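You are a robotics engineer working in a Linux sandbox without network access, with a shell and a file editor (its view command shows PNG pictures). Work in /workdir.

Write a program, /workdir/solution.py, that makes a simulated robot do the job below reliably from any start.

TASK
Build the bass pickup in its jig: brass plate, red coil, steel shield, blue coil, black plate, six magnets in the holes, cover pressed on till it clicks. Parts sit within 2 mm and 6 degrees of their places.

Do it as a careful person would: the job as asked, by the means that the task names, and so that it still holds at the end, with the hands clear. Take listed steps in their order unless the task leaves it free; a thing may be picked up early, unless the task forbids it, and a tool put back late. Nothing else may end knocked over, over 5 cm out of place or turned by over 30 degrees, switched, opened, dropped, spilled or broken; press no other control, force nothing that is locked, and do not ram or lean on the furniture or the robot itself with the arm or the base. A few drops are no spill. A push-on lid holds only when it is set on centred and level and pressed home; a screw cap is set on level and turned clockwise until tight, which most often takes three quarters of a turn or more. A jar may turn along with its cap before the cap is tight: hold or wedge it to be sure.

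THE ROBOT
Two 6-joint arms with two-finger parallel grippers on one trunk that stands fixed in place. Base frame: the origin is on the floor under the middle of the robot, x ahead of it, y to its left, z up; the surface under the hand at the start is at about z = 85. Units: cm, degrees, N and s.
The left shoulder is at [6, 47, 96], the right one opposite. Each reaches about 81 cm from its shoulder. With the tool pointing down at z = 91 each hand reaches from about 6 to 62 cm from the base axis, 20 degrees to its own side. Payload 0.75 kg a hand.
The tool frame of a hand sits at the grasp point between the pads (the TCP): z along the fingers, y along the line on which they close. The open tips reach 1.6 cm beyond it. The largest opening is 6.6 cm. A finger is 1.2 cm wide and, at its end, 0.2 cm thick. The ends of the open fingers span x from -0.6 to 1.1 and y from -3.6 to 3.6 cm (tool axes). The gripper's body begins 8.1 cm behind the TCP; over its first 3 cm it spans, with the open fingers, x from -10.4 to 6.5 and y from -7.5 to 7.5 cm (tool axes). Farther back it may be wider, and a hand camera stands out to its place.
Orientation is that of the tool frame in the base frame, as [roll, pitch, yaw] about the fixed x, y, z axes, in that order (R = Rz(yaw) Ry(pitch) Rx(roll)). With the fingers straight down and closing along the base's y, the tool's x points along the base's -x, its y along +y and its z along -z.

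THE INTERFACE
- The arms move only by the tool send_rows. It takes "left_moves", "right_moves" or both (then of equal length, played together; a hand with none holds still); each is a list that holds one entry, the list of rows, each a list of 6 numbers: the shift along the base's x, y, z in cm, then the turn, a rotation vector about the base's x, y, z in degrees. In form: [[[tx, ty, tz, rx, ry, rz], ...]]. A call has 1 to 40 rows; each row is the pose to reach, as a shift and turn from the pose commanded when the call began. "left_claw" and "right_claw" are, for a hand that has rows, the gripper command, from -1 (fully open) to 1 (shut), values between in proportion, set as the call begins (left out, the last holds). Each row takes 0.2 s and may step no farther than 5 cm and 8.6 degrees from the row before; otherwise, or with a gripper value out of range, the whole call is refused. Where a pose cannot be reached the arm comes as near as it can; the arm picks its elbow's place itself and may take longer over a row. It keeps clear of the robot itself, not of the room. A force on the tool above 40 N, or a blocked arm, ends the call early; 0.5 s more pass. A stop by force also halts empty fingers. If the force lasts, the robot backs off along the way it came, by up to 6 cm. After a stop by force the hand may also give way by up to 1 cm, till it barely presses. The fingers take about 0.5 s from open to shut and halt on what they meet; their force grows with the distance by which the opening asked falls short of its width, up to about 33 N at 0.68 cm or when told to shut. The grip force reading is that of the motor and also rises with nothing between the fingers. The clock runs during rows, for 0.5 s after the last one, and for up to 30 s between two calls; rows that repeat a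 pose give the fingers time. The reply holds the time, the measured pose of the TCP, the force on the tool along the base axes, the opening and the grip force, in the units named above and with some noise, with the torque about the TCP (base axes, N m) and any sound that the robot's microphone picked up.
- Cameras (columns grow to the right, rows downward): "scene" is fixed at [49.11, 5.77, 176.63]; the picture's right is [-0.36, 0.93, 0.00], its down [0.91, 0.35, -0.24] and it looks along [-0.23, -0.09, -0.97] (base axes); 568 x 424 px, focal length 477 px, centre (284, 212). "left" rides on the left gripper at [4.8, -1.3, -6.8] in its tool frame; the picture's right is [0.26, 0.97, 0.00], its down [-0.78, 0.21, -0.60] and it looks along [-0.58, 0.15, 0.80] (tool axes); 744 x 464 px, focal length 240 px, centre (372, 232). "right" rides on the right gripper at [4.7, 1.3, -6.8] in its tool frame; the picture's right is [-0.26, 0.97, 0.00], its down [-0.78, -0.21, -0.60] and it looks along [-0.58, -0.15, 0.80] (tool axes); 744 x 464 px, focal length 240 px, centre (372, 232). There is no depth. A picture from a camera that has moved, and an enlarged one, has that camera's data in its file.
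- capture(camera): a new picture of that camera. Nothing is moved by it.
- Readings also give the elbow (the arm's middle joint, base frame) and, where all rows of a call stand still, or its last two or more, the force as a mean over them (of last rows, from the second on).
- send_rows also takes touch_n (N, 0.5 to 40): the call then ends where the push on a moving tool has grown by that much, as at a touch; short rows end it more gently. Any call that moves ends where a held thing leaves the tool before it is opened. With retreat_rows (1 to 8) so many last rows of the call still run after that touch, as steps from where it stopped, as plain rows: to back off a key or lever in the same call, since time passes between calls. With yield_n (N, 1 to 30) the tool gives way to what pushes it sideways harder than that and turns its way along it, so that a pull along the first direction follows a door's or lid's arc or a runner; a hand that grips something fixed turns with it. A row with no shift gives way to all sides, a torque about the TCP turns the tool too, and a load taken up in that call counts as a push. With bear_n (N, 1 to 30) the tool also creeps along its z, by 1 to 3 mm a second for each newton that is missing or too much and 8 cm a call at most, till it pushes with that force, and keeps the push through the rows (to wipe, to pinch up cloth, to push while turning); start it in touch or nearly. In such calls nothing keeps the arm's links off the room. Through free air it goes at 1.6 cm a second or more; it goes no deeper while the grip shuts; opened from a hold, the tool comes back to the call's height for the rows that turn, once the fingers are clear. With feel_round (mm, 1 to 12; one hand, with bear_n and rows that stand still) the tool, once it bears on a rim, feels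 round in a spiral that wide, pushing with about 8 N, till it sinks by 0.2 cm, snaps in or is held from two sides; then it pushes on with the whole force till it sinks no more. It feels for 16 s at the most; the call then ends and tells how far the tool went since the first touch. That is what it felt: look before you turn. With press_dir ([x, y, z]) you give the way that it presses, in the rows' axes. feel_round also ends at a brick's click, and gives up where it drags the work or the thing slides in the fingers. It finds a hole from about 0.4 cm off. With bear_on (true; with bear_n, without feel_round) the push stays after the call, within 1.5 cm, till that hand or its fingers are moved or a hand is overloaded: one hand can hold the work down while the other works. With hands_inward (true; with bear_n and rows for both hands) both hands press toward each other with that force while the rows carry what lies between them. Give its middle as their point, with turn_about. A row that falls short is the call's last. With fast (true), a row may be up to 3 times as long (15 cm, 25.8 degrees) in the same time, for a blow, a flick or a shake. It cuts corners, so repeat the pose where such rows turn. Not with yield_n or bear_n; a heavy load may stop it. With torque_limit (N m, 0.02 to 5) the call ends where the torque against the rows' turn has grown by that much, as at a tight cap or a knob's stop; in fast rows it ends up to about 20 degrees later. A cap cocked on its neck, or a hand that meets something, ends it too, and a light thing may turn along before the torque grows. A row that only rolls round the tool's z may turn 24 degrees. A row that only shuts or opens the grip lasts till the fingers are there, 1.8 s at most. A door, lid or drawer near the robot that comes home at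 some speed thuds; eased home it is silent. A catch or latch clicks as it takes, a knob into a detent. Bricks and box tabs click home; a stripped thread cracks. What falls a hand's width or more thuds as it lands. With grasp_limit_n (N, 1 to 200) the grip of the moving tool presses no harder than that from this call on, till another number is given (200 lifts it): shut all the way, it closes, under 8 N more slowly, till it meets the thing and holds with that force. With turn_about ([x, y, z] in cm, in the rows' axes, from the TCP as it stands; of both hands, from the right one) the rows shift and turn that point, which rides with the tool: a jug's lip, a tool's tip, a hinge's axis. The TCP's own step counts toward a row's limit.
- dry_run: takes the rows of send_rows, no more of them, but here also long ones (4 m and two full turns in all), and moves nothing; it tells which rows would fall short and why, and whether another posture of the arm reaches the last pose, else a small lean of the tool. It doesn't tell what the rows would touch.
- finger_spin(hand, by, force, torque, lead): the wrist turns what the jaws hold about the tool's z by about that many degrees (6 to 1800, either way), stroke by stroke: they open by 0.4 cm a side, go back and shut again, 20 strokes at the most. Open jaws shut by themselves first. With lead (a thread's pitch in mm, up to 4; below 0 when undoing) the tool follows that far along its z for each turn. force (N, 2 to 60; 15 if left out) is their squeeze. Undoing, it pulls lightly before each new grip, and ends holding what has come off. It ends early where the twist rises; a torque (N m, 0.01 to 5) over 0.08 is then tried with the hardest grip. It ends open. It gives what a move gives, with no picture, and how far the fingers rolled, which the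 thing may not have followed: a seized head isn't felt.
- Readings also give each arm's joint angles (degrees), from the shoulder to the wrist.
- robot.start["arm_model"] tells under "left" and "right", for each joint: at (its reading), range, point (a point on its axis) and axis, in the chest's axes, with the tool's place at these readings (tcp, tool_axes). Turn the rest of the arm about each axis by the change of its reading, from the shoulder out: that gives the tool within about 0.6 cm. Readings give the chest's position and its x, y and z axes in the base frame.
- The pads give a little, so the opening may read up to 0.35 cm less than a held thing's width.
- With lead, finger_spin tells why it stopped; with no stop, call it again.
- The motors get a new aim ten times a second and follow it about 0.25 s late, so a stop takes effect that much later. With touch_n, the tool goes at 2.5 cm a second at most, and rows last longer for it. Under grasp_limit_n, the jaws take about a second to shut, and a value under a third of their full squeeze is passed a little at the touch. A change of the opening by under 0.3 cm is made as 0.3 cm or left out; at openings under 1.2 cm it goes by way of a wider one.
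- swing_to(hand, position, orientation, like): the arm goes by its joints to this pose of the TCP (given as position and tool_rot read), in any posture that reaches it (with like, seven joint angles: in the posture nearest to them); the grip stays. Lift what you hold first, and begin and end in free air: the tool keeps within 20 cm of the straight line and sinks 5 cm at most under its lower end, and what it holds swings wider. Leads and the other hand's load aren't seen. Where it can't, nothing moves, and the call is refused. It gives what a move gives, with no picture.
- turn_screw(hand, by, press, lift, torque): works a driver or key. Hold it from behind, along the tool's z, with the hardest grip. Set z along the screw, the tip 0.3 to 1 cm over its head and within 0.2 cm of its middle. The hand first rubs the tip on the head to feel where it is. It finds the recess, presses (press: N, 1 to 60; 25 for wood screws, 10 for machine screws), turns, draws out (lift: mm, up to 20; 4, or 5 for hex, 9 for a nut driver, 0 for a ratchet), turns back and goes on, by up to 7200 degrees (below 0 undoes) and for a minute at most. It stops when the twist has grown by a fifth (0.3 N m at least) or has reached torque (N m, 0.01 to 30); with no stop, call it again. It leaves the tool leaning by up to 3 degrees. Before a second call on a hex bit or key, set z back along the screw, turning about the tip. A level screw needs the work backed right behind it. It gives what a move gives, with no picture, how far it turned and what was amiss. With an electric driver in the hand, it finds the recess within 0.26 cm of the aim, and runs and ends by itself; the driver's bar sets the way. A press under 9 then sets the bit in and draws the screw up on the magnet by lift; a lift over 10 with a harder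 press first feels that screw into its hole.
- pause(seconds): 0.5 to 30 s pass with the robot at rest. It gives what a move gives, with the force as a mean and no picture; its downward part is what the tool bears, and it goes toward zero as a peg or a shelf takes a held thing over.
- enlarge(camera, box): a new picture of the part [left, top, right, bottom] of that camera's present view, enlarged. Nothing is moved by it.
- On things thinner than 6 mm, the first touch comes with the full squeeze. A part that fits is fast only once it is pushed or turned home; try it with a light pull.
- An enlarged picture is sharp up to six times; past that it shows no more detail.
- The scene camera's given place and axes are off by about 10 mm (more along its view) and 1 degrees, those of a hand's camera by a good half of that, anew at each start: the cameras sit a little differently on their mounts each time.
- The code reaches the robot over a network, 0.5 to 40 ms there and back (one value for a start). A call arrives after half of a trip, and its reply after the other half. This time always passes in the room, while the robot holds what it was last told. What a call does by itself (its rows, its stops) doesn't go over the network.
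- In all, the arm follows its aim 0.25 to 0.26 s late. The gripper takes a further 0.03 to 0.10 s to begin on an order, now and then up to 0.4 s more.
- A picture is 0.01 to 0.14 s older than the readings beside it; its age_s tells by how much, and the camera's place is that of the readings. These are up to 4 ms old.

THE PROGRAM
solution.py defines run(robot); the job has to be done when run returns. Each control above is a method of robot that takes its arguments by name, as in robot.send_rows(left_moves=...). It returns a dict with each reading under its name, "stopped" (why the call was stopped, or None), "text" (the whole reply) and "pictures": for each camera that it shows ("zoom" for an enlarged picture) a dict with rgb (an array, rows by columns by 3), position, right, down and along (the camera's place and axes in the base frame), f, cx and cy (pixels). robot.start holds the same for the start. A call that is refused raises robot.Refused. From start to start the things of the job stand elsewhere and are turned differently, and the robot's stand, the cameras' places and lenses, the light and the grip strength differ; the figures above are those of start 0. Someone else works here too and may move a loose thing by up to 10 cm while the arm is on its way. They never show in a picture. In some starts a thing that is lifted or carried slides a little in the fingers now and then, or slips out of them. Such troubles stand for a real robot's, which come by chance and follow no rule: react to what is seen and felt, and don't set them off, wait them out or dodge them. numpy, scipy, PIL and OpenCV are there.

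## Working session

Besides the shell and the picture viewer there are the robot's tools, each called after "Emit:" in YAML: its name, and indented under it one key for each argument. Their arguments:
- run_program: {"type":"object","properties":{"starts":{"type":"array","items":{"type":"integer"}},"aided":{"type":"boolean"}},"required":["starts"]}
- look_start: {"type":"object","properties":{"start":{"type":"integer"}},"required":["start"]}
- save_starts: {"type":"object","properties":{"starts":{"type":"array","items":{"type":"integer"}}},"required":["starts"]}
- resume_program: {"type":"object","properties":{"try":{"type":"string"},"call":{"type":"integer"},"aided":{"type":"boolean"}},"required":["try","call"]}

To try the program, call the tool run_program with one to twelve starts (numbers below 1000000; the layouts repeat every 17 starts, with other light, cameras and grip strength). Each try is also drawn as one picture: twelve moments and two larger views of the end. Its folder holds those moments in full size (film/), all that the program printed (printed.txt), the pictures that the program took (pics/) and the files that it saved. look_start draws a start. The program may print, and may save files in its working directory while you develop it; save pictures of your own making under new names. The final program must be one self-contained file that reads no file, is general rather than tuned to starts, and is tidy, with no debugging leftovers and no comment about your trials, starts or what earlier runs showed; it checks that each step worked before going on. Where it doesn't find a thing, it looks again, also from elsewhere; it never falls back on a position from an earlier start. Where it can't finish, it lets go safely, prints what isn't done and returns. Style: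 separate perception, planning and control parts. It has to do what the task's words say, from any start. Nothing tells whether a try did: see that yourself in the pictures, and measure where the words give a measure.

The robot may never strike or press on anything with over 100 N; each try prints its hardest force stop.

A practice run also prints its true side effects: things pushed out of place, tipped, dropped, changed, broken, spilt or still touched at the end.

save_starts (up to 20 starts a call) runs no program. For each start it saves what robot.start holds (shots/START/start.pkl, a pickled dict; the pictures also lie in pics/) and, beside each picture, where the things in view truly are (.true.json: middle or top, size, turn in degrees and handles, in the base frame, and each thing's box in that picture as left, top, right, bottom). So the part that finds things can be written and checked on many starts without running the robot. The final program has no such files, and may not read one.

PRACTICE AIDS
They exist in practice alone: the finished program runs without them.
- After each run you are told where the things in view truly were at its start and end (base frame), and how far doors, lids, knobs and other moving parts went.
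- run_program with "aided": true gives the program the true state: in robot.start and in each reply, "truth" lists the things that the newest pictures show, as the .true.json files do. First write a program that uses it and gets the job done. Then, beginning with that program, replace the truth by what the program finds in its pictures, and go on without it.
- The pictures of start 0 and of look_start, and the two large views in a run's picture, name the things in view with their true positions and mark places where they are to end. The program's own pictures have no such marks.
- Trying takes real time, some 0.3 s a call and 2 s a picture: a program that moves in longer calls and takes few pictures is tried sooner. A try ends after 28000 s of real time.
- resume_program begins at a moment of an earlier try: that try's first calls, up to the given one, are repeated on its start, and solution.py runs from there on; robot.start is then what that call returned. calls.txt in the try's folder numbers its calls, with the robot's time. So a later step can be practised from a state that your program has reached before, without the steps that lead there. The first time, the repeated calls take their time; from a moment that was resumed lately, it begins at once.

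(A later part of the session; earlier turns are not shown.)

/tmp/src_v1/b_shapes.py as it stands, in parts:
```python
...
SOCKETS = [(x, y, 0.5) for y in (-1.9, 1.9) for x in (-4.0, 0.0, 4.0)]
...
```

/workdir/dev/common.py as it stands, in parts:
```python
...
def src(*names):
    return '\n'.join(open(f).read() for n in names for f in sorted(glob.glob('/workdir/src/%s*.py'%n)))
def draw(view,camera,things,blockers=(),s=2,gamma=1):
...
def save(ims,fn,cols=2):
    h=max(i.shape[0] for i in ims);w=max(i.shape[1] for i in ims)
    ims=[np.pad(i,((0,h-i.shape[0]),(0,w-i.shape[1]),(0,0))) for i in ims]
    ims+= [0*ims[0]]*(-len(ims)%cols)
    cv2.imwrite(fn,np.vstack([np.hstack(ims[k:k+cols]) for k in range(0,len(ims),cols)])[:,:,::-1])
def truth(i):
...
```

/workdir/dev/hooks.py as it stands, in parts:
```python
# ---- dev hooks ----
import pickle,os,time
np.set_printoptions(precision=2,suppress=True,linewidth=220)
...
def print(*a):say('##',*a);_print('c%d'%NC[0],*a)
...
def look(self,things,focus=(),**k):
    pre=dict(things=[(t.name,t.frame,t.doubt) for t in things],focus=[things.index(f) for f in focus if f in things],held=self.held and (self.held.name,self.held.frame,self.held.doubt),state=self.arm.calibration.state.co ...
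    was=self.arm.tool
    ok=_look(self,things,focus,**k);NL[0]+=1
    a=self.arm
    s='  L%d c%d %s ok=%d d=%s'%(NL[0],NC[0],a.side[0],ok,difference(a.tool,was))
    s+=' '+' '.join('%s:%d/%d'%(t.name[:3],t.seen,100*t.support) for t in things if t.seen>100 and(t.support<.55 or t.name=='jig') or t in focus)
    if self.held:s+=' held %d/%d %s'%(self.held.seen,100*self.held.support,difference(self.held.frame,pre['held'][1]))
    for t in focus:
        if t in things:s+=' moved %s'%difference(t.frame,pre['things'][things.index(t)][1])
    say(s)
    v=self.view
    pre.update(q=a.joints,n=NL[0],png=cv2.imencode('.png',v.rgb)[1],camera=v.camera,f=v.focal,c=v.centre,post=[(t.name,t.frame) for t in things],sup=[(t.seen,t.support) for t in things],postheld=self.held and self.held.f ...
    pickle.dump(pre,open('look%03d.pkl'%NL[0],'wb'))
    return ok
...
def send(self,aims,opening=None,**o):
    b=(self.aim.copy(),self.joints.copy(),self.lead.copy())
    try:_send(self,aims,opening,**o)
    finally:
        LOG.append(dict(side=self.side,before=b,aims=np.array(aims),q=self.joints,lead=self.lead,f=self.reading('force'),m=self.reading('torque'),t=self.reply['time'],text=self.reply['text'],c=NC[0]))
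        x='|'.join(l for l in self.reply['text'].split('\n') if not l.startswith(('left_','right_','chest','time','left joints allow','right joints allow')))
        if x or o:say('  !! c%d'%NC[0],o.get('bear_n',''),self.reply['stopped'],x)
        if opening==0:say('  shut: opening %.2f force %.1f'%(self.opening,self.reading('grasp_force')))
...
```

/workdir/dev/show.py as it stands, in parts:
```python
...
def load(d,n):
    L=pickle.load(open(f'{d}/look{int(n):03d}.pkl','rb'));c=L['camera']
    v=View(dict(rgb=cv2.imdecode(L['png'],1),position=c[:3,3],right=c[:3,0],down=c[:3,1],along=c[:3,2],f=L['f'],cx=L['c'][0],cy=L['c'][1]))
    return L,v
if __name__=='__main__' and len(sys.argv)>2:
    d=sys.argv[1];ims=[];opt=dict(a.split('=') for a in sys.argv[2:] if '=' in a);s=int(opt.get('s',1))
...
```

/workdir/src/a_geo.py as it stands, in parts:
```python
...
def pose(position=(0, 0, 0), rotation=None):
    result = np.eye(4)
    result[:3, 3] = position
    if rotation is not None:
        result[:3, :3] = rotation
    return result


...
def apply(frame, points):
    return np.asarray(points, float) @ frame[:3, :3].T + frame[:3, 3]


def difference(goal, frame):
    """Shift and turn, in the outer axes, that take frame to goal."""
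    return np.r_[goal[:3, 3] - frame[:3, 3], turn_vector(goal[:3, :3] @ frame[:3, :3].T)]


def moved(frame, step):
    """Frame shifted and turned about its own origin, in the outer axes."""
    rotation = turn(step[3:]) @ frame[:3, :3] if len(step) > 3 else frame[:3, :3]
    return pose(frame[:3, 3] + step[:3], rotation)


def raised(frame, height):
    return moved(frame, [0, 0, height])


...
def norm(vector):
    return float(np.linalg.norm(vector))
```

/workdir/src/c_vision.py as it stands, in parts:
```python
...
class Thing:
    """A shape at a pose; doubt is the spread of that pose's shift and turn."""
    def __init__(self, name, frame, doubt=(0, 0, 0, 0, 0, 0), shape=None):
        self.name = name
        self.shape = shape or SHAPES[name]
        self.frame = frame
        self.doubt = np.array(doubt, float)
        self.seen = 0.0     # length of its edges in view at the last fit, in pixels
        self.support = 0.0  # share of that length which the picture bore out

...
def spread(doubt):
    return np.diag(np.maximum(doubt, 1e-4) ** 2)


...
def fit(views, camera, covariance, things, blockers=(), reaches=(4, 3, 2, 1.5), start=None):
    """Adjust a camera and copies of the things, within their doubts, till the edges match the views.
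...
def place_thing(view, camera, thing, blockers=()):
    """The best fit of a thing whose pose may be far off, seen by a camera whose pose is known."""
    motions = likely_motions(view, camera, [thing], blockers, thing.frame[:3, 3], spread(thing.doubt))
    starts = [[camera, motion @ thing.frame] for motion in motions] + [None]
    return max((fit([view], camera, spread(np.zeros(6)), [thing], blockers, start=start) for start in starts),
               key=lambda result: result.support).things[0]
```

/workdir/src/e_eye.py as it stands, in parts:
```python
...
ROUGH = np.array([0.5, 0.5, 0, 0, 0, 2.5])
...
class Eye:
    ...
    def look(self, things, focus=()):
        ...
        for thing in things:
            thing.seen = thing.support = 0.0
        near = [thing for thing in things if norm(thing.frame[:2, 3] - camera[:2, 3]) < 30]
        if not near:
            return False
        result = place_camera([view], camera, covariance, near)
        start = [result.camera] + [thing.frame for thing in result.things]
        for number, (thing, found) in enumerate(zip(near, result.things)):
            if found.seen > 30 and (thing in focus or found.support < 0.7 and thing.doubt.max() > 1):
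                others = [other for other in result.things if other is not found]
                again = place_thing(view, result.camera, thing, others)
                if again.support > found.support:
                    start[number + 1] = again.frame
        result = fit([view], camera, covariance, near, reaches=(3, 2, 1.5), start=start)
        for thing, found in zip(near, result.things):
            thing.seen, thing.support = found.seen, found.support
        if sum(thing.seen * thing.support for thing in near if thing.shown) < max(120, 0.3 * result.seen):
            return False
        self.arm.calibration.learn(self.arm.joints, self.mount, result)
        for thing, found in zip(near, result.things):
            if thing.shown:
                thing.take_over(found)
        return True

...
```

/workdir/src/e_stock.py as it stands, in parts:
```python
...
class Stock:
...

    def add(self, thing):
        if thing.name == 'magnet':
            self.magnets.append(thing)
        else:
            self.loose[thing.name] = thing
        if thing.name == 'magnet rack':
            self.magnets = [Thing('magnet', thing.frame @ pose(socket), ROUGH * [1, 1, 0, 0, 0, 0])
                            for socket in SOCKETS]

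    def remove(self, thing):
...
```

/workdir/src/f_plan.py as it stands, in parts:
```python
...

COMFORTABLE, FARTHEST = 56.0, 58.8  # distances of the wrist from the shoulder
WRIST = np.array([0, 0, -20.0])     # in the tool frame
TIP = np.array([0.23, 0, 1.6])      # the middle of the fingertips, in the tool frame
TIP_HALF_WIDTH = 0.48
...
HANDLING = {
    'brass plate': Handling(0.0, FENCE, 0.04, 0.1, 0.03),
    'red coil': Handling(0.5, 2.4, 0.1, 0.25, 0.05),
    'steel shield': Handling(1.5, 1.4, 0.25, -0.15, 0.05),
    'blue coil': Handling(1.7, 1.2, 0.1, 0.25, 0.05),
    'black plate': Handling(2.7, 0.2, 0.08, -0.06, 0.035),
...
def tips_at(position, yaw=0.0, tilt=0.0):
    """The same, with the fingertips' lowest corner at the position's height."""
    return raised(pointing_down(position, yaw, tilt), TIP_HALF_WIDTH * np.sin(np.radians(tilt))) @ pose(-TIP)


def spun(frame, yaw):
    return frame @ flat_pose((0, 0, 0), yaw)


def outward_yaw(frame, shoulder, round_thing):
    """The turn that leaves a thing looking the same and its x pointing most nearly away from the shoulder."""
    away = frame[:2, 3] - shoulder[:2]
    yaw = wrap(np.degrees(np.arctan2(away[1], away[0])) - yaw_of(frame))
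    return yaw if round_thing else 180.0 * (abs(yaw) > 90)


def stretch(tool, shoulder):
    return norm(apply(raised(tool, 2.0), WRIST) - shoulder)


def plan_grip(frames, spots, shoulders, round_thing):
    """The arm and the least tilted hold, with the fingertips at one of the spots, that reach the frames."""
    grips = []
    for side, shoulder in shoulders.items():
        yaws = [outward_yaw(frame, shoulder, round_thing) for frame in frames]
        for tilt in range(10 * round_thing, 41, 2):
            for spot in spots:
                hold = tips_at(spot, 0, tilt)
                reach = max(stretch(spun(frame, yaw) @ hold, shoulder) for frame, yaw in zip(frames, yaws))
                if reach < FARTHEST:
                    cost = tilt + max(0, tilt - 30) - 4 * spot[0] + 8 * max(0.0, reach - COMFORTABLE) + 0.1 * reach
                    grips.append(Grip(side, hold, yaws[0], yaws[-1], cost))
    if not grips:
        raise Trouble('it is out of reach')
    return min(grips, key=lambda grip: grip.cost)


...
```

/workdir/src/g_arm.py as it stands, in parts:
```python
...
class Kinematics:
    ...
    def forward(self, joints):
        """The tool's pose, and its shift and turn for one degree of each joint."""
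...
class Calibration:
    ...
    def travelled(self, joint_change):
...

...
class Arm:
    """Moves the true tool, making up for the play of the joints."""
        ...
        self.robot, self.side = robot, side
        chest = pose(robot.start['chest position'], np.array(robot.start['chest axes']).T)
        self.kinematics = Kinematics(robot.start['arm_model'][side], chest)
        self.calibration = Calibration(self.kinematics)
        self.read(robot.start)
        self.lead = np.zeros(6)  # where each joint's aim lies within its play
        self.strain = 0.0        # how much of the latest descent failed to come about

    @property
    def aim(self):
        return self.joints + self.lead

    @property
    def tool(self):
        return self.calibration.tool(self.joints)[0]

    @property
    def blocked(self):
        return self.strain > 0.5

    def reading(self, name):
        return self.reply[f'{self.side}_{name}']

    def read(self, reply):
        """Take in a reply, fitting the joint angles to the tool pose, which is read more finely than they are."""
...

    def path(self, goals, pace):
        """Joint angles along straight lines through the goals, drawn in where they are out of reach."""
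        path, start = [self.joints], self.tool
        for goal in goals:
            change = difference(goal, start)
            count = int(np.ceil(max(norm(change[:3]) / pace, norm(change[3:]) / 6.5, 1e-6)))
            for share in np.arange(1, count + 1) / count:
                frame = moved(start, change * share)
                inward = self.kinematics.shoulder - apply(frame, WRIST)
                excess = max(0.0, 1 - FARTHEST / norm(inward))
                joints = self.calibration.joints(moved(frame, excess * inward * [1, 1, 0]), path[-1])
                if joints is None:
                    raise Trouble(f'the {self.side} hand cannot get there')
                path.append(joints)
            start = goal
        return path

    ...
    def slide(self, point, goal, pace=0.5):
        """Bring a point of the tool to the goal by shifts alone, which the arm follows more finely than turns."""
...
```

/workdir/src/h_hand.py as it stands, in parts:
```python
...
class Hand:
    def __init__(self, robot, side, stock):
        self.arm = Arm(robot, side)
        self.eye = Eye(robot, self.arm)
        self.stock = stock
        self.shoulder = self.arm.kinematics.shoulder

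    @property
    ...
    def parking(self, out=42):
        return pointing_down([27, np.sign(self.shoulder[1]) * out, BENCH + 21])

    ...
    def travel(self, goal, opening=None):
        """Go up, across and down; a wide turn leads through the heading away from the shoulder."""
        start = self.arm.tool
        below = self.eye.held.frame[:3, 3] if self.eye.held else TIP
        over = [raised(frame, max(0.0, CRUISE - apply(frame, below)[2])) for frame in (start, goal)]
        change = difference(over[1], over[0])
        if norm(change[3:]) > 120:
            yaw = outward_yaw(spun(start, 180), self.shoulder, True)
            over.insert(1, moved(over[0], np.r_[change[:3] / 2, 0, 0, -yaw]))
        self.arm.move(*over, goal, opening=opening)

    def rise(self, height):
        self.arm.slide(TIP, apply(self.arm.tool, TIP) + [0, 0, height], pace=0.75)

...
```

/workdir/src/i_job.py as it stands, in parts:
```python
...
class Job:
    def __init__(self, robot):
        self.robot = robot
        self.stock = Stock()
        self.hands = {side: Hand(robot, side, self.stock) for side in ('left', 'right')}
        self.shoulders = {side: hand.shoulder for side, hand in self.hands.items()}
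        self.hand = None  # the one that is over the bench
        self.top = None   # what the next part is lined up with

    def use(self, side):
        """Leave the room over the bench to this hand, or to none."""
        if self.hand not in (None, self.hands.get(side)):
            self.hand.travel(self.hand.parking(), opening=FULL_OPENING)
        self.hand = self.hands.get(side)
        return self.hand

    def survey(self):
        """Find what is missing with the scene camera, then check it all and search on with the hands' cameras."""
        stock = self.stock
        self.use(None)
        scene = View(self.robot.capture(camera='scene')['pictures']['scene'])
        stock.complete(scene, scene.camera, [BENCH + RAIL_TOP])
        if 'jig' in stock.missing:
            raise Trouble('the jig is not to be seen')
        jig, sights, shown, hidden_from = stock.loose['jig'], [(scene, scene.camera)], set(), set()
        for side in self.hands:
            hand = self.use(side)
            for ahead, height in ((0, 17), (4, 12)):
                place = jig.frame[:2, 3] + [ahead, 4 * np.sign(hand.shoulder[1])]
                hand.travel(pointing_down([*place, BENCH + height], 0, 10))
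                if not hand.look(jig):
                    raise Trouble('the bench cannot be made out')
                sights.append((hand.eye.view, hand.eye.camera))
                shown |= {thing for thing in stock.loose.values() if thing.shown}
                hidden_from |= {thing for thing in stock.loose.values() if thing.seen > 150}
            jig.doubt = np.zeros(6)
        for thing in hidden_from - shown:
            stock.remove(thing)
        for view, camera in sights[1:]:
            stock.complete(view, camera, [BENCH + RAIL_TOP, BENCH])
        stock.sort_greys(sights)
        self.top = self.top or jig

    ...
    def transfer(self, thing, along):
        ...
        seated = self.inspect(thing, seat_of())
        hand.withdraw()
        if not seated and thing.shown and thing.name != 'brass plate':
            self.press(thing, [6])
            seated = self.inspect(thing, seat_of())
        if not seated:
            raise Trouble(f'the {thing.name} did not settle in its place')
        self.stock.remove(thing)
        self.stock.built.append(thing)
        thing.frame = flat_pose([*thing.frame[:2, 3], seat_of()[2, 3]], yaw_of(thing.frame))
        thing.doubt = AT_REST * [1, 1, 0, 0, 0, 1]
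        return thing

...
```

```bash
cd /workdir && cat > dev/an15.py <<'EOF'
exec(open('dev/common.py').read());exec(src('a','b','c','f','g'))
np.set_printoptions(precision=1,suppress=True,linewidth=220,sign=' ',floatmode='fixed')
class Rb:pass
rb=Rb();rb.start=pickle.load(open('shots/0/start.pkl','rb'));K={s:Arm(rb,s).kinematics for s in('left','right')}
L=pickle.load(open(sys.argv[1]+'/log.pkl','rb'))
for i,e in enumerate(L):
    if not float(sys.argv[2])<=e['t']<=float(sys.argv[3]):continue
    k_=K[e['side']];T,J=k_.forward(e['q']);f=np.array(e['f']);tau=J.T@np.r_[f*.573,e['m']+np.cross(-T[:3,2]*.2,f)]
    Ta=k_.forward(e['aims'][-1])[0]
    print(e['c'],'%5.1f'%e['t'],e['side'][0],'%2d'%len(e['aims']),'p',T[:3,3],'w %.1f aim %.1f'%(norm(apply(T,WRIST)-k_.shoulder),norm(apply(Ta,WRIST)-k_.shoulder)),'|f| %.0f'%norm(f),f,'tau',tau[:3],'q',e['q'][:3])
print(K['left'].points,K['left'].axes)
EOF
python dev/an15.py runs/016_start27 40 70; python dev/an15.py runs/016_start18 38 70
```

```text
23  44.2 r 19 p [ 25.7 -43.2 107.1] w 36.7 aim 35.7 |f| 13 [ 11.4   4.4   5.7] tau [ 0.3  2.2 -1.9] q [ 13.4 -31.0 116.7]
24  49.0 l 21 p [ 49.7   0.4  91.0] w 58.8 aim 59.1 |f| 34 [-19.2  27.5  -2.6] tau [-0.2 -2.4  1.4] q [ 54.7  53.1  39.3]
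26  50.9 l  2 p [50.5 -0.2 90.0] w 59.1 aim 59.2 |f| 32 [-18.6  26.1  -2.1] tau [-0.1 -2.0  1.3] q [ 54.4  55.7  36.5]
27  52.2 l  4 p [50.5 -0.3 89.0] w 58.8 aim 58.8 |f| 15 [  7.0 -11.6   6.3] tau [ 0.5 -2.0 -1.9] q [ 54.4  55.5  38.9]
29  54.2 l  3 p [50.5 -0.1 88.2] w 58.6 aim 58.6 |f| 16 [  8.3 -13.4   4.3] tau [ 0.5 -0.8 -1.5] q [ 54.3  55.4  40.5]
30  55.1 l  2 p [50.6 -0.1 88.0] w 58.5 aim 58.5 |f| 14 [  8.4 -10.4   5.5] tau [-0.6 -1.7 -1.8] q [ 54.3  55.4  41.0]
31  56.1 l  2 p [50.5 -0.0 87.5] w 58.4 aim 58.4 |f| 16 [  9.6 -12.3   5.1] tau [-0.5 -1.3 -1.8] q [ 54.3  55.4  41.9]
32  57.6 l  4 p [50.4 -0.0 87.5] w 58.4 aim 58.4 |f| 15 [  8.9 -11.1   6.1] tau [-0.6 -1.9 -1.9] q [ 54.4  55.4  42.0]
33  59.4 l  6 p [50.4 -0.3 90.7] w 59.5 aim 59.2 |f| 38 [-21.8  30.2  -6.7] tau [ 0.3 -0.7  1.7] q [ 54.5  56.6  33.2]
34  60.6 l 19 p [49.9 -0.1 92.6] w 59.3 aim 49.3 |f| 36 [-19.5  29.4  -8.0] tau [-0.6 -0.5  1.9] q [ 54.5  53.7  34.9]
35  62.5 l  7 p [ 50.2   0.1  90.3] w 58.8 aim 58.9 |f| 3 [ 1.3 -1.3  2.9] tau [-0.4 -1.1 -0.5] q [ 54.5  53.9  39.3]
37  64.9 l  5 p [50.4 -0.3 89.0] w 59.0 aim 58.9 |f| 15 [  8.0 -12.3   3.5] tau [ 0.2 -0.2 -1.0] q [ 54.5  56.3  37.2]
38  65.8 l  2 p [50.4 -0.2 88.8] w 59.0 aim 58.9 |f| 12 [ 6.7 -9.5 -0.3] tau [ 0.1  1.1 -0.3] q [ 54.5  56.3  37.4]
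39  66.8 l  2 p [50.4 -0.1 88.8] w 59.0 aim 58.9 |f| 9 [ 5.1 -6.9  1.0] tau [-0.1  0.4 -0.4] q [ 54.5  56.4  37.4]
[[   6.0   47.0   91.2]
 [   6.0   47.0   96.0]
 [  13.4   33.8  122.6]
 [  23.1   16.5  125.1]
 [  28.0    7.8  126.3]
 [  27.9    7.9  115.8]] [[ 0.0  0.0 -1.0]
 [ 0.9  0.5  0.0]
 [ 0.9  0.5  0.0]
 [-0.5  0.9 -0.1]
 [ 0.9  0.5  0.0]
 [ 0.0 -0.0  1.0]]
21  39.2 r  6 p [38.7 -9.8 96.3] w 52.1 aim 52.3 |f| 20 [-12.6 -15.3  -2.8] tau [ 0.3 -2.3  2.0] q [ 52.8  25.8  72.8]
23  42.7 r  9 p [ 45.3   1.7  94.1] w 59.4 aim 59.5 |f| 21 [  9.2  17.8   4.5] tau [ 0.4  0.7 -0.7] q [ 59.8  53.0  33.7]
25  45.1 r  4 p [ 45.4   0.9  90.1] w 58.0 aim 57.9 |f| 36 [17.2 31.3 -0.1] tau [ 0.5  4.4 -0.7] q [ 59.1  50.9  44.9]
26  46.4 r  4 p [ 45.3   0.9  88.7] w 57.5 aim 57.5 |f| 26 [ 13.8  22.1   0.6] tau [-0.5  2.5 -1.1] q [ 59.3  50.7  48.1]
28  48.2 r  2 p [ 45.2   0.8  88.1] w 57.3 aim 57.3 |f| 27 [13.7 23.5 -0.3] tau [-0.0  3.0 -1.0] q [ 59.3  50.6  49.4]
29  49.1 r  2 p [ 45.4   0.9  88.1] w 57.2 aim 57.2 |f| 8 [ 3.1  7.4  0.2] tau [ 0.5  0.8 -0.3] q [ 59.2  50.7  49.4]
[[   6.0   47.0   91.2]
 [   6.0   47.0   96.0]
 [  13.4   33.8  122.6]
 [  23.1   16.5  125.1]
 [  28.0    7.8  126.3]
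 [  27.9    7.9  115.8]] [[ 0.0  0.0 -1.0]
 [ 0.9  0.5  0.0]
 [ 0.9  0.5  0.0]
 [-0.5  0.9 -0.1]
 [ 0.9  0.5  0.0]
 [ 0.0 -0.0  1.0]]
```

```bash
cd /workdir && cat dev/common.py; ls shots/0 shots/0/pics; python - <<'EOF'
import json
d=json.load(open('/workdir/shots/0/pics/000_scene.true.json'))
print(type(d), (d if isinstance(d,list) else d[list(d)[0]])[:2])
EOF
```

```text
import sys,pickle,json,time,glob
def src(*names):
    return '\n'.join(open(f).read() for n in names for f in sorted(glob.glob('/workdir/src/%s*.py'%n)))
def draw(view,camera,things,blockers=(),s=2,gamma=1):
    im=cv2.resize((255*(view.rgb/255.)**gamma).astype(np.uint8),None,fx=s,fy=s,interpolation=cv2.INTER_CUBIC)
    for t in things:
        e=visible_edges(view,camera,t,list(things)+list(blockers))
        if not len(e[0]): continue
        pts,off,w,_=measure(view,camera,t.frame,e,2)
        for p,o,ww in zip(view.project(pts,camera),off,w/e[2]):
            c=(0,255,0) if abs(o)<1 and ww>.3 else (255,0,255)
            cv2.circle(im,(int((p[0]*s-.5)*16),int((p[1]*s-.5)*16)),12,c,-1,cv2.LINE_AA,4)
    return im
def save(ims,fn,cols=2):
    h=max(i.shape[0] for i in ims);w=max(i.shape[1] for i in ims)
    ims=[np.pad(i,((0,h-i.shape[0]),(0,w-i.shape[1]),(0,0))) for i in ims]
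    ims+= [0*ims[0]]*(-len(ims)%cols)
    cv2.imwrite(fn,np.vstack([np.hstack(ims[k:k+cols]) for k in range(0,len(ims),cols)])[:,:,::-1])
def truth(i):
    T={}
    for c in ['scene','left','right']:
        for t in json.load(open(f'/workdir/shots/{i}/pics/000_{c}.true.json'))['things']: T[(t['name'],tuple(t['centre']))]=t
    out=[]
    for t in T.values():
        n={'pole magnet':'magnet','pickup cover':'cover','pickup parts rack':'parts rack'}.get(t['name'],t['name'])
        if n in SHAPES: out.append(Thing(n,flat_pose([t['centre'][0],t['centre'][1],t['foot_top_z'][0]],t['yaw'])))
    return out
shots/0:
pics
start.pkl

shots/0/pics:
000_left.json
000_left.png
000_left.true.json
000_right.json
000_right.png
000_right.true.json
000_scene.json
000_scene.png
000_scene.true.jsonTraceback (most recent call last):
  File "<stdin>", line 3, in <module>
TypeError: 'float' object is not subscriptable
```

```bash
cd /workdir && cat > dev/t11.py <<'EOF'
exec(open('dev/common.py').read());exec(src('a','b','c','f','g'))
class Rb:pass
rb=Rb();rb.start=pickle.load(open('shots/0/start.pkl','rb'));SH={s:Arm(rb,s).kinematics.shoulder for s in('left','right')}
for i in range(17):
    out=[]
    for t in truth(i):
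        if t.name not in HANDLING or t.name=='magnet':continue
        best=None
        for side,sh in SH.items():
            f=spun(t.frame,outward_yaw(t.frame,sh,False))
            for tilt in range(0,60,1):
                w=norm(apply(raised(f@tips_at((-2.5,0,HANDLING[t.name].tips),0,tilt),0.5),WRIST)-sh)
                if w<57.4:
                    if best is None or tilt<best[0]:best=(tilt,side)
                    break
        if best[0]>15:out.append('%s(%.0f,%.0f) %d%s'%(t.name[:3],*t.frame[:2,3],best[0],best[1][0]))
    print(i,out)
EOF
python dev/t11.py
```

```text
0 ['bla(48,-1) 20r']
1 ['bra(48,1) 18l']
2 []
3 ['bla(48,-1) 19r']
4 ['bla(47,-0) 22l']
5 []
6 ['bra(47,1) 20l']
7 []
8 ['bla(47,0) 21l']
9 ['bla(48,1) 18l']
10 ['bra(53,-1) 35r', 'blu(53,5) 20l']
11 []
12 []
13 ['bra(48,2) 19l']
14 ['bra(53,5) 20l', 'bla(53,-1) 32r']
15 []
16 []
```

```bash
cd /workdir && python - <<'EOF'
import re
def sub(fn,a,b,n=1):
    s=open(fn).read();assert s.count(a)>=1,(fn,a);open(fn,'w').write(s.replace(a,b) if n==0 else s.replace(a,b,n))
sub('src/f_plan.py',"COMFORTABLE, FARTHEST = 56.0, 58.8  # distances of the wrist from the shoulder\nWRIST = np.array([0, 0, -20.0])     # in the tool frame\nTIP = np.array([0.23, 0, 1.6])      # the middle of the fingertips, in the tool frame",
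"# Distances of the wrist from the shoulder. In a strained arm the joints' friction reads as an overload.\nCOMFORTABLE, STRAINED, FARTHEST = 56.0, 57.3, 59.3\nWRIST = np.array([0, 0, -20.0])  # in the tool frame\nTIP = np.array([0.23, 0, 1.6])   # the middle of the fingertips, in the tool frame")
sub('src/f_plan.py',"return norm(apply(raised(tool, 2.0), WRIST) - shoulder)","return norm(apply(raised(tool, 0.5), WRIST) - shoulder)")
sub('src/f_plan.py',"""                    cost = tilt + max(0, tilt - 30) - 4 * spot[0] + 8 * max(0.0, reach - COMFORTABLE) + 0.1 * reach
""","""                    cost = (tilt + max(0, tilt - 30) - 4 * spot[0] + 0.1 * reach
                            + 8 * max(0.0, reach - COMFORTABLE) + 40 * max(0.0, reach - STRAINED))
""")
sub('src/g_arm.py',"""    @property
    def blocked(self):
        return self.strain > 0.5
""","""    @property
    def shoulder(self):
        return self.kinematics.shoulder + self.calibration.state[6:9]

    @property
    def blocked(self):
        return self.strain > 0.5
""")
sub('src/g_arm.py',"""    def path(self, goals, pace):
        \"\"\"Joint angles along straight lines through the goals, drawn in where they are out of reach.\"\"\"
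""","""    def drawn_in(self, frame):
        \"\"\"The tool pose, brought nearer to the shoulder if it would strain the arm more than it is now.\"\"\"
        inward = self.shoulder - apply(frame, WRIST)
        limit = max(STRAINED, norm(self.shoulder - apply(self.tool, WRIST)))
        return moved(frame, max(0.0, 1 - limit / norm(inward)) * inward * [1, 1, 0])

    def path(self, goals, pace):
        \"\"\"Joint angles along straight lines through the goals.\"\"\"
""")
sub('src/g_arm.py',"""                frame = moved(start, change * share)
                inward = self.kinematics.shoulder - apply(frame, WRIST)
                excess = max(0.0, 1 - FARTHEST / norm(inward))
                joints = self.calibration.joints(moved(frame, excess * inward * [1, 1, 0]), path[-1])
""","""                joints = self.calibration.joints(self.drawn_in(moved(start, change * share)), path[-1])
""")
sub('src/h_hand.py',"        self.shoulder = self.arm.kinematics.shoulder\n","        self.outward = 1 if side == 'left' else -1\n")
sub('src/h_hand.py',"np.sign(self.shoulder[1]) * out","self.outward * out")
sub('src/h_hand.py',"spun(start, 180), self.shoulder, True","spun(start, 180), self.arm.shoulder, True")
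sub('src/h_hand.py',"self.arm.slide(TIP, apply(self.arm.tool, TIP) + [0, 0, height], pace=0.75)","self.arm.slide(TIP, apply(self.arm.drawn_in(raised(self.arm.tool, height)), TIP), pace=0.75)")
sub('src/i_job.py',"        self.shoulders = {side: hand.shoulder for side, hand in self.hands.items()}\n","")
sub('src/i_job.py',"""    def use(self, side):""","""    @property
    def shoulders(self):
        return {side: hand.arm.shoulder for side, hand in self.hands.items()}

    def use(self, side):""")
sub('src/i_job.py',"4 * np.sign(hand.shoulder[1])","4 * hand.outward")
sub('dev/hooks.py',"        if x or o:","        x=re.sub(r'stops so far: \\d+, the hardest at \\d+ N\\|?','',x)\n        if x or o:")
sub('dev/hooks.py',"import pickle,os,time","import pickle,os,time,re")
EOF
dev/build.sh dev/hooks.py; python dev/show.py runs/016_start18 1 2 3 4
```

```text
1544 solution.py
```

View /workdir/dev/a.png

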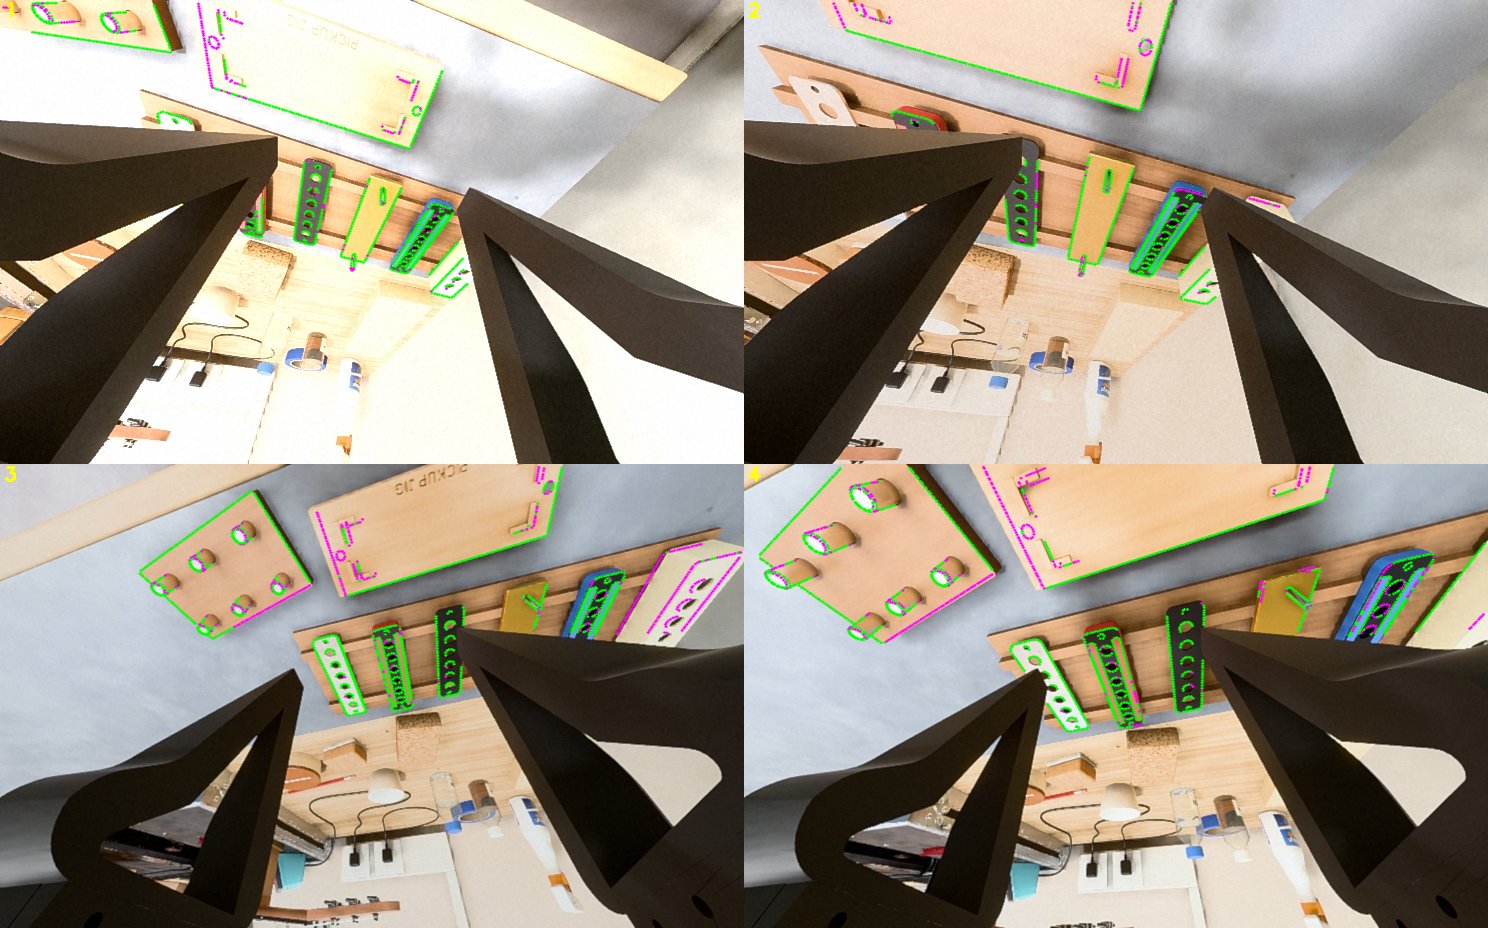

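```bash
cd /workdir && python - <<'EOF'
def sub(fn,a,b,n=1):
    s=open(fn).read();assert s.count(a)>=1,(fn,a);open(fn,'w').write(s.replace(a,b) if n==0 else s.replace(a,b,n))
sub('src/e_eye.py',"""            if found.seen > 30 and (thing in focus or found.support < 0.7 and thing.doubt.max() > 1):
                others = [other for other in result.things if other is not found]
                again = place_thing(view, result.camera, thing, others)
                if again.support > found.support:
                    start[number + 1] = again.frame
""","""            others = [other for other in result.things if other is not found]
            if found.seen > 30 and thing in focus:
                again = place_thing(view, result.camera, thing, others)
                found = max(found, again, key=lambda option: option.support)
            if found.seen > 60 and found.support < 0.8 and thing.loose:
                again = place_thing(view, result.camera, Thing(thing.name, found.frame, ROUGH * 1.3), others)
                if again.support > max(0.6, found.support + 0.1) and again.seen > 0.7 * found.seen:
                    found, thing.frame, thing.doubt = again, again.frame, np.maximum(thing.doubt, ROUGH)
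            start[number + 1] = found.frame
""")
sub('src/c_vision.py',"        self.seen = 0.0 ","        self.loose = False  # whether it may turn out to be farther off than that\n        self.seen = 0.0 ")
sub('src/e_stock.py',"""    def add(self, thing):
        if""","""    def add(self, thing):
        thing.loose = True
        if""")
sub('src/e_stock.py',"""            self.magnets = [Thing('magnet', thing.frame @ pose(socket), ROUGH * [1, 1, 0, 0, 0, 0])
                            for socket in SOCKETS]
""","""            for socket in SOCKETS:
                self.add(Thing('magnet', thing.frame @ pose(socket), ROUGH))
""")
sub('src/i_job.py',"            jig.doubt = np.zeros(6)\n","")
sub('src/i_job.py',"        self.stock.built.append(thing)\n","        self.stock.built.append(thing)\n        thing.loose = False\n")
sub('dev/hooks.py',"pre=dict(things=","pre=dict(loose=[t.loose for t in things],things=")
EOF
cat > dev/replay.py <<'EOF'
# replay.py rundir first last [carry]: rerun Eye.look on saved looks
import sys;_a=sys.argv;sys.argv=_a[:1]
exec(open('dev/show.py').read());exec(src('f','g'));sys.argv=_a
np.set_printoptions(precision=2,suppress=True,linewidth=220)
class Rb:pass
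rb=Rb();rb.start=pickle.load(open('shots/0/start.pkl','rb'))
arms={s:Arm(rb,s) for s in('left','right')};eyes={s:Eye(rb,arms[s]) for s in arms}
def replay(d,n,things=None,fresh=True):
    L,v=load(d,n);a=arms[L['side']];e=eyes[L['side']]
    if fresh:a.calibration.state=L['state'].copy();a.calibration.covariance=L['cov'].copy()
    else:a.calibration.travelled(L['q']-a.joints)
    a.joints=L['q'];a.opening=L['opening'];e.mount=L['mount']
    e.held=L['held'] and Thing(*L['held'])
    if things is None:
        things=[Thing(*t) for t in L['things']]
        for t,l in zip(things,L.get('loose',[True]*99)):t.loose=l
    def cap():e.view=v;return v
    e.capture=cap;was=[t.frame for t in things];t0=time.time()
    ok=e.look(things,[things[i] for i in L['focus']])
    print(n,ok,'%.1fs'%(time.time()-t0),' '.join('%s:%d/%d'%(t.name[:3],t.seen,100*t.support)+(str(difference(t.frame,w)[[0,1,5]]) if norm(difference(t.frame,w)[:3])>.3 else '') for t,w in zip(things,was) if t.seen>60))
    return things,e
if __name__=='__main__' and len(sys.argv)>3:
    things=None;done=set()
    for n in range(int(sys.argv[2]),int(sys.argv[3])+1):
        s=load(sys.argv[1],n)[0]['side'];c='carry' in sys.argv
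        things,e=replay(sys.argv[1],n,things if c else None,not c or s not in done);done.add(s)
EOF
for s in 18 27 8 5; do python dev/replay.py runs/016_start$s 1 4 carry; done
```

```text
1 True 1.3s jig:492/54[ 0.18  0.48 -0.12] mag:192/83[0.12 0.65 0.72] cov:145/71[ 0.12 -0.36 -0.37] blu:582/92[-0.19 -0.27 -0.76] red:120/90 bra:301/82 ste:287/91 mag:111/59[0.17 0.41 0.  ] mag:122/63[ 0.08  0.51 -0.01]
2 True 0.6s jig:551/77 cov:135/75 blu:742/91 bra:385/75 ste:245/81
3 True 1.3s jig:497/66 mag:425/84 blu:495/87 red:647/88 bra:164/80 bla:387/96 ste:260/94 mag:75/70[0.24 0.61 0.  ] mag:72/69 mag:73/60 mag:92/59[0.23 0.49 0.  ] mag:88/62[ 0.18  0.49 -0.  ] mag:87/63[ 0.08  0.49 -0.  ]
4 True 1.0s jig:574/79[ 0.01 -0.36 -0.07] mag:485/73 cov:76/71 blu:672/86 red:702/87 bra:311/69 bla:315/97 ste:322/92 mag:110/74 mag:111/68 mag:113/60 mag:151/60 mag:155/64 mag:165/65
1 True 1.1s jig:517/93 mag:147/96 cov:346/95 blu:615/91 red:347/89 bra:338/75 bla:127/75 mag:97/68
2 True 0.5s jig:527/96 cov:312/96 blu:695/90 red:615/90 bra:404/80 bla:167/86
3 True 1.9s jig:497/92 mag:270/95 cov:210/94 blu:180/86 red:452/87 bra:317/74 bla:380/86 mag:82/77[-0.23 -0.25 -0.  ] mag:77/68 mag:75/73 mag:101/65[-0.24 -0.21  0.  ] mag:95/70 mag:88/60
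4 True 1.1s jig:598/94 mag:350/96 cov:370/96 blu:347/76 red:602/87 bra:303/85 bla:437/85 mag:115/76 mag:110/65 mag:101/59 mag:155/72 mag:145/65 mag:133/60
1 True 1.9s jig:490/83 mag:260/95 cov:382/86 blu:635/93 red:482/83 bra:128/68 ste:77/98 mag:133/69 mag:111/63
2 True 0.8s jig:564/92 mag:122/95 cov:410/89 blu:797/90 red:795/85 bra:317/75 bla:262/91 ste:142/98
3 True 1.9s jig:844/95 mag:287/96 cov:220/92 blu:157/80 red:500/86 bra:269/86 bla:125/94 ste:252/94 mag:70/63 mag:66/58 mag:63/67 mag:81/67 mag:78/64 mag:72/58
4 True 1.3s jig:576/94 mag:325/96 cov:372/91 blu:340/77 red:572/91 bra:191/83 bla:117/90 ste:295/91 mag:92/67 mag:87/56 mag:85/55 mag:116/54 mag:110/67 mag:101/58
1 True 2.0s jig:483/78 mag:197/93 cov:182/90 blu:535/91 red:175/87[-0.69 -0.02  0.03] bra:295/76 bla:285/87 ste:120/95 mag:137/55 mag:111/60
2 True 0.6s jig:532/87 cov:231/93 blu:747/88 red:590/93 bra:394/64 bla:245/89 ste:250/94
3 True 1.8s jig:508/81 mag:402/94 cov:230/85 blu:190/83 red:557/89 bra:147/63 bla:390/73 ste:120/95 mag:85/41 mag:80/60 mag:75/61 mag:106/40 mag:96/63 mag:87/67
4 True 0.8s jig:533/92 mag:340/92 cov:386/84 blu:557/76 red:807/84 bra:230/71 bla:407/90 ste:122/88 mag:132/50 mag:117/63 mag:106/65 mag:160/64 mag:140/76
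```

```bash
cd /workdir && cat > dev/t12.py <<'EOF'
exec(open('dev/replay.py').read().split("if __name__")[0])
d='runs/016_start18';things=None;done=set();ims=[]
for n in range(1,5):
    s=load(d,n)[0]['side'];things,e=replay(d,n,things,s not in done);done.add(s)
    jig=things[0]
    for dy in np.arange(-1.5,1.1,.25):
        t=fit([e.view],e.camera,spread(np.zeros(6)),[Thing('jig',moved(jig.frame,[0,dy,0]),ROUGH)],things[1:]).things[0]
        print('%.2f:%d'%(t.frame[1,3],100*t.support),end=' ')
    print()
    ims.append(draw(e.view,e.camera,things,s=2,gamma=2)[:400,:1488])
save(ims,'dev/a.png',1)
EOF
python dev/t12.py
```

```text
1 True 1.9s jig:492/54[ 0.18  0.48 -0.12] mag:192/83[0.12 0.65 0.72] cov:145/71[ 0.12 -0.36 -0.37] blu:582/92[-0.19 -0.27 -0.76] red:120/90 bra:301/82 ste:287/91 mag:111/59[0.17 0.41 0.  ] mag:122/63[ 0.08  0.51 -0.01]
-9.45:35 -9.45:36 -8.94:29 -8.73:30 -8.38:38 -7.98:54 -7.98:54 -7.98:54 -7.48:39 -7.22:33 -6.74:42 
2 True 0.8s jig:551/77 cov:135/75 blu:742/91 bra:385/75 ste:245/81
-9.51:61 -9.34:58 -9.08:55 -8.73:55 -8.41:61 -7.99:77 -7.99:77 -7.76:66 -7.66:63 -7.35:55 -7.01:53 
3 True 1.4s jig:497/66 mag:425/84 blu:495/87 red:647/88 bra:164/80 bla:387/96 ste:260/94 mag:75/70[0.24 0.61 0.  ] mag:72/69 mag:73/60 mag:92/59[0.23 0.49 0.  ] mag:88/62[ 0.18  0.49 -0.  ] mag:87/63[ 0.08  0.49 -0.  ]
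-9.70:51 -9.34:47 -8.84:48 -8.79:48 -8.42:72 -8.41:72 -8.04:66 -8.04:66 -7.45:49 -7.44:48 -6.98:44 
4 True 1.1s jig:574/79[ 0.01 -0.36 -0.07] mag:485/73 cov:76/71 blu:672/86 red:702/87 bra:311/69 bla:315/97 ste:322/92 mag:110/74 mag:111/68 mag:113/60 mag:151/60 mag:155/64 mag:165/65
-9.90:51 -9.71:55 -9.32:52 -9.32:52 -8.87:51 -8.40:79 -8.40:79 -8.05:63 -8.05:63 -7.73:54 -7.49:54 
```

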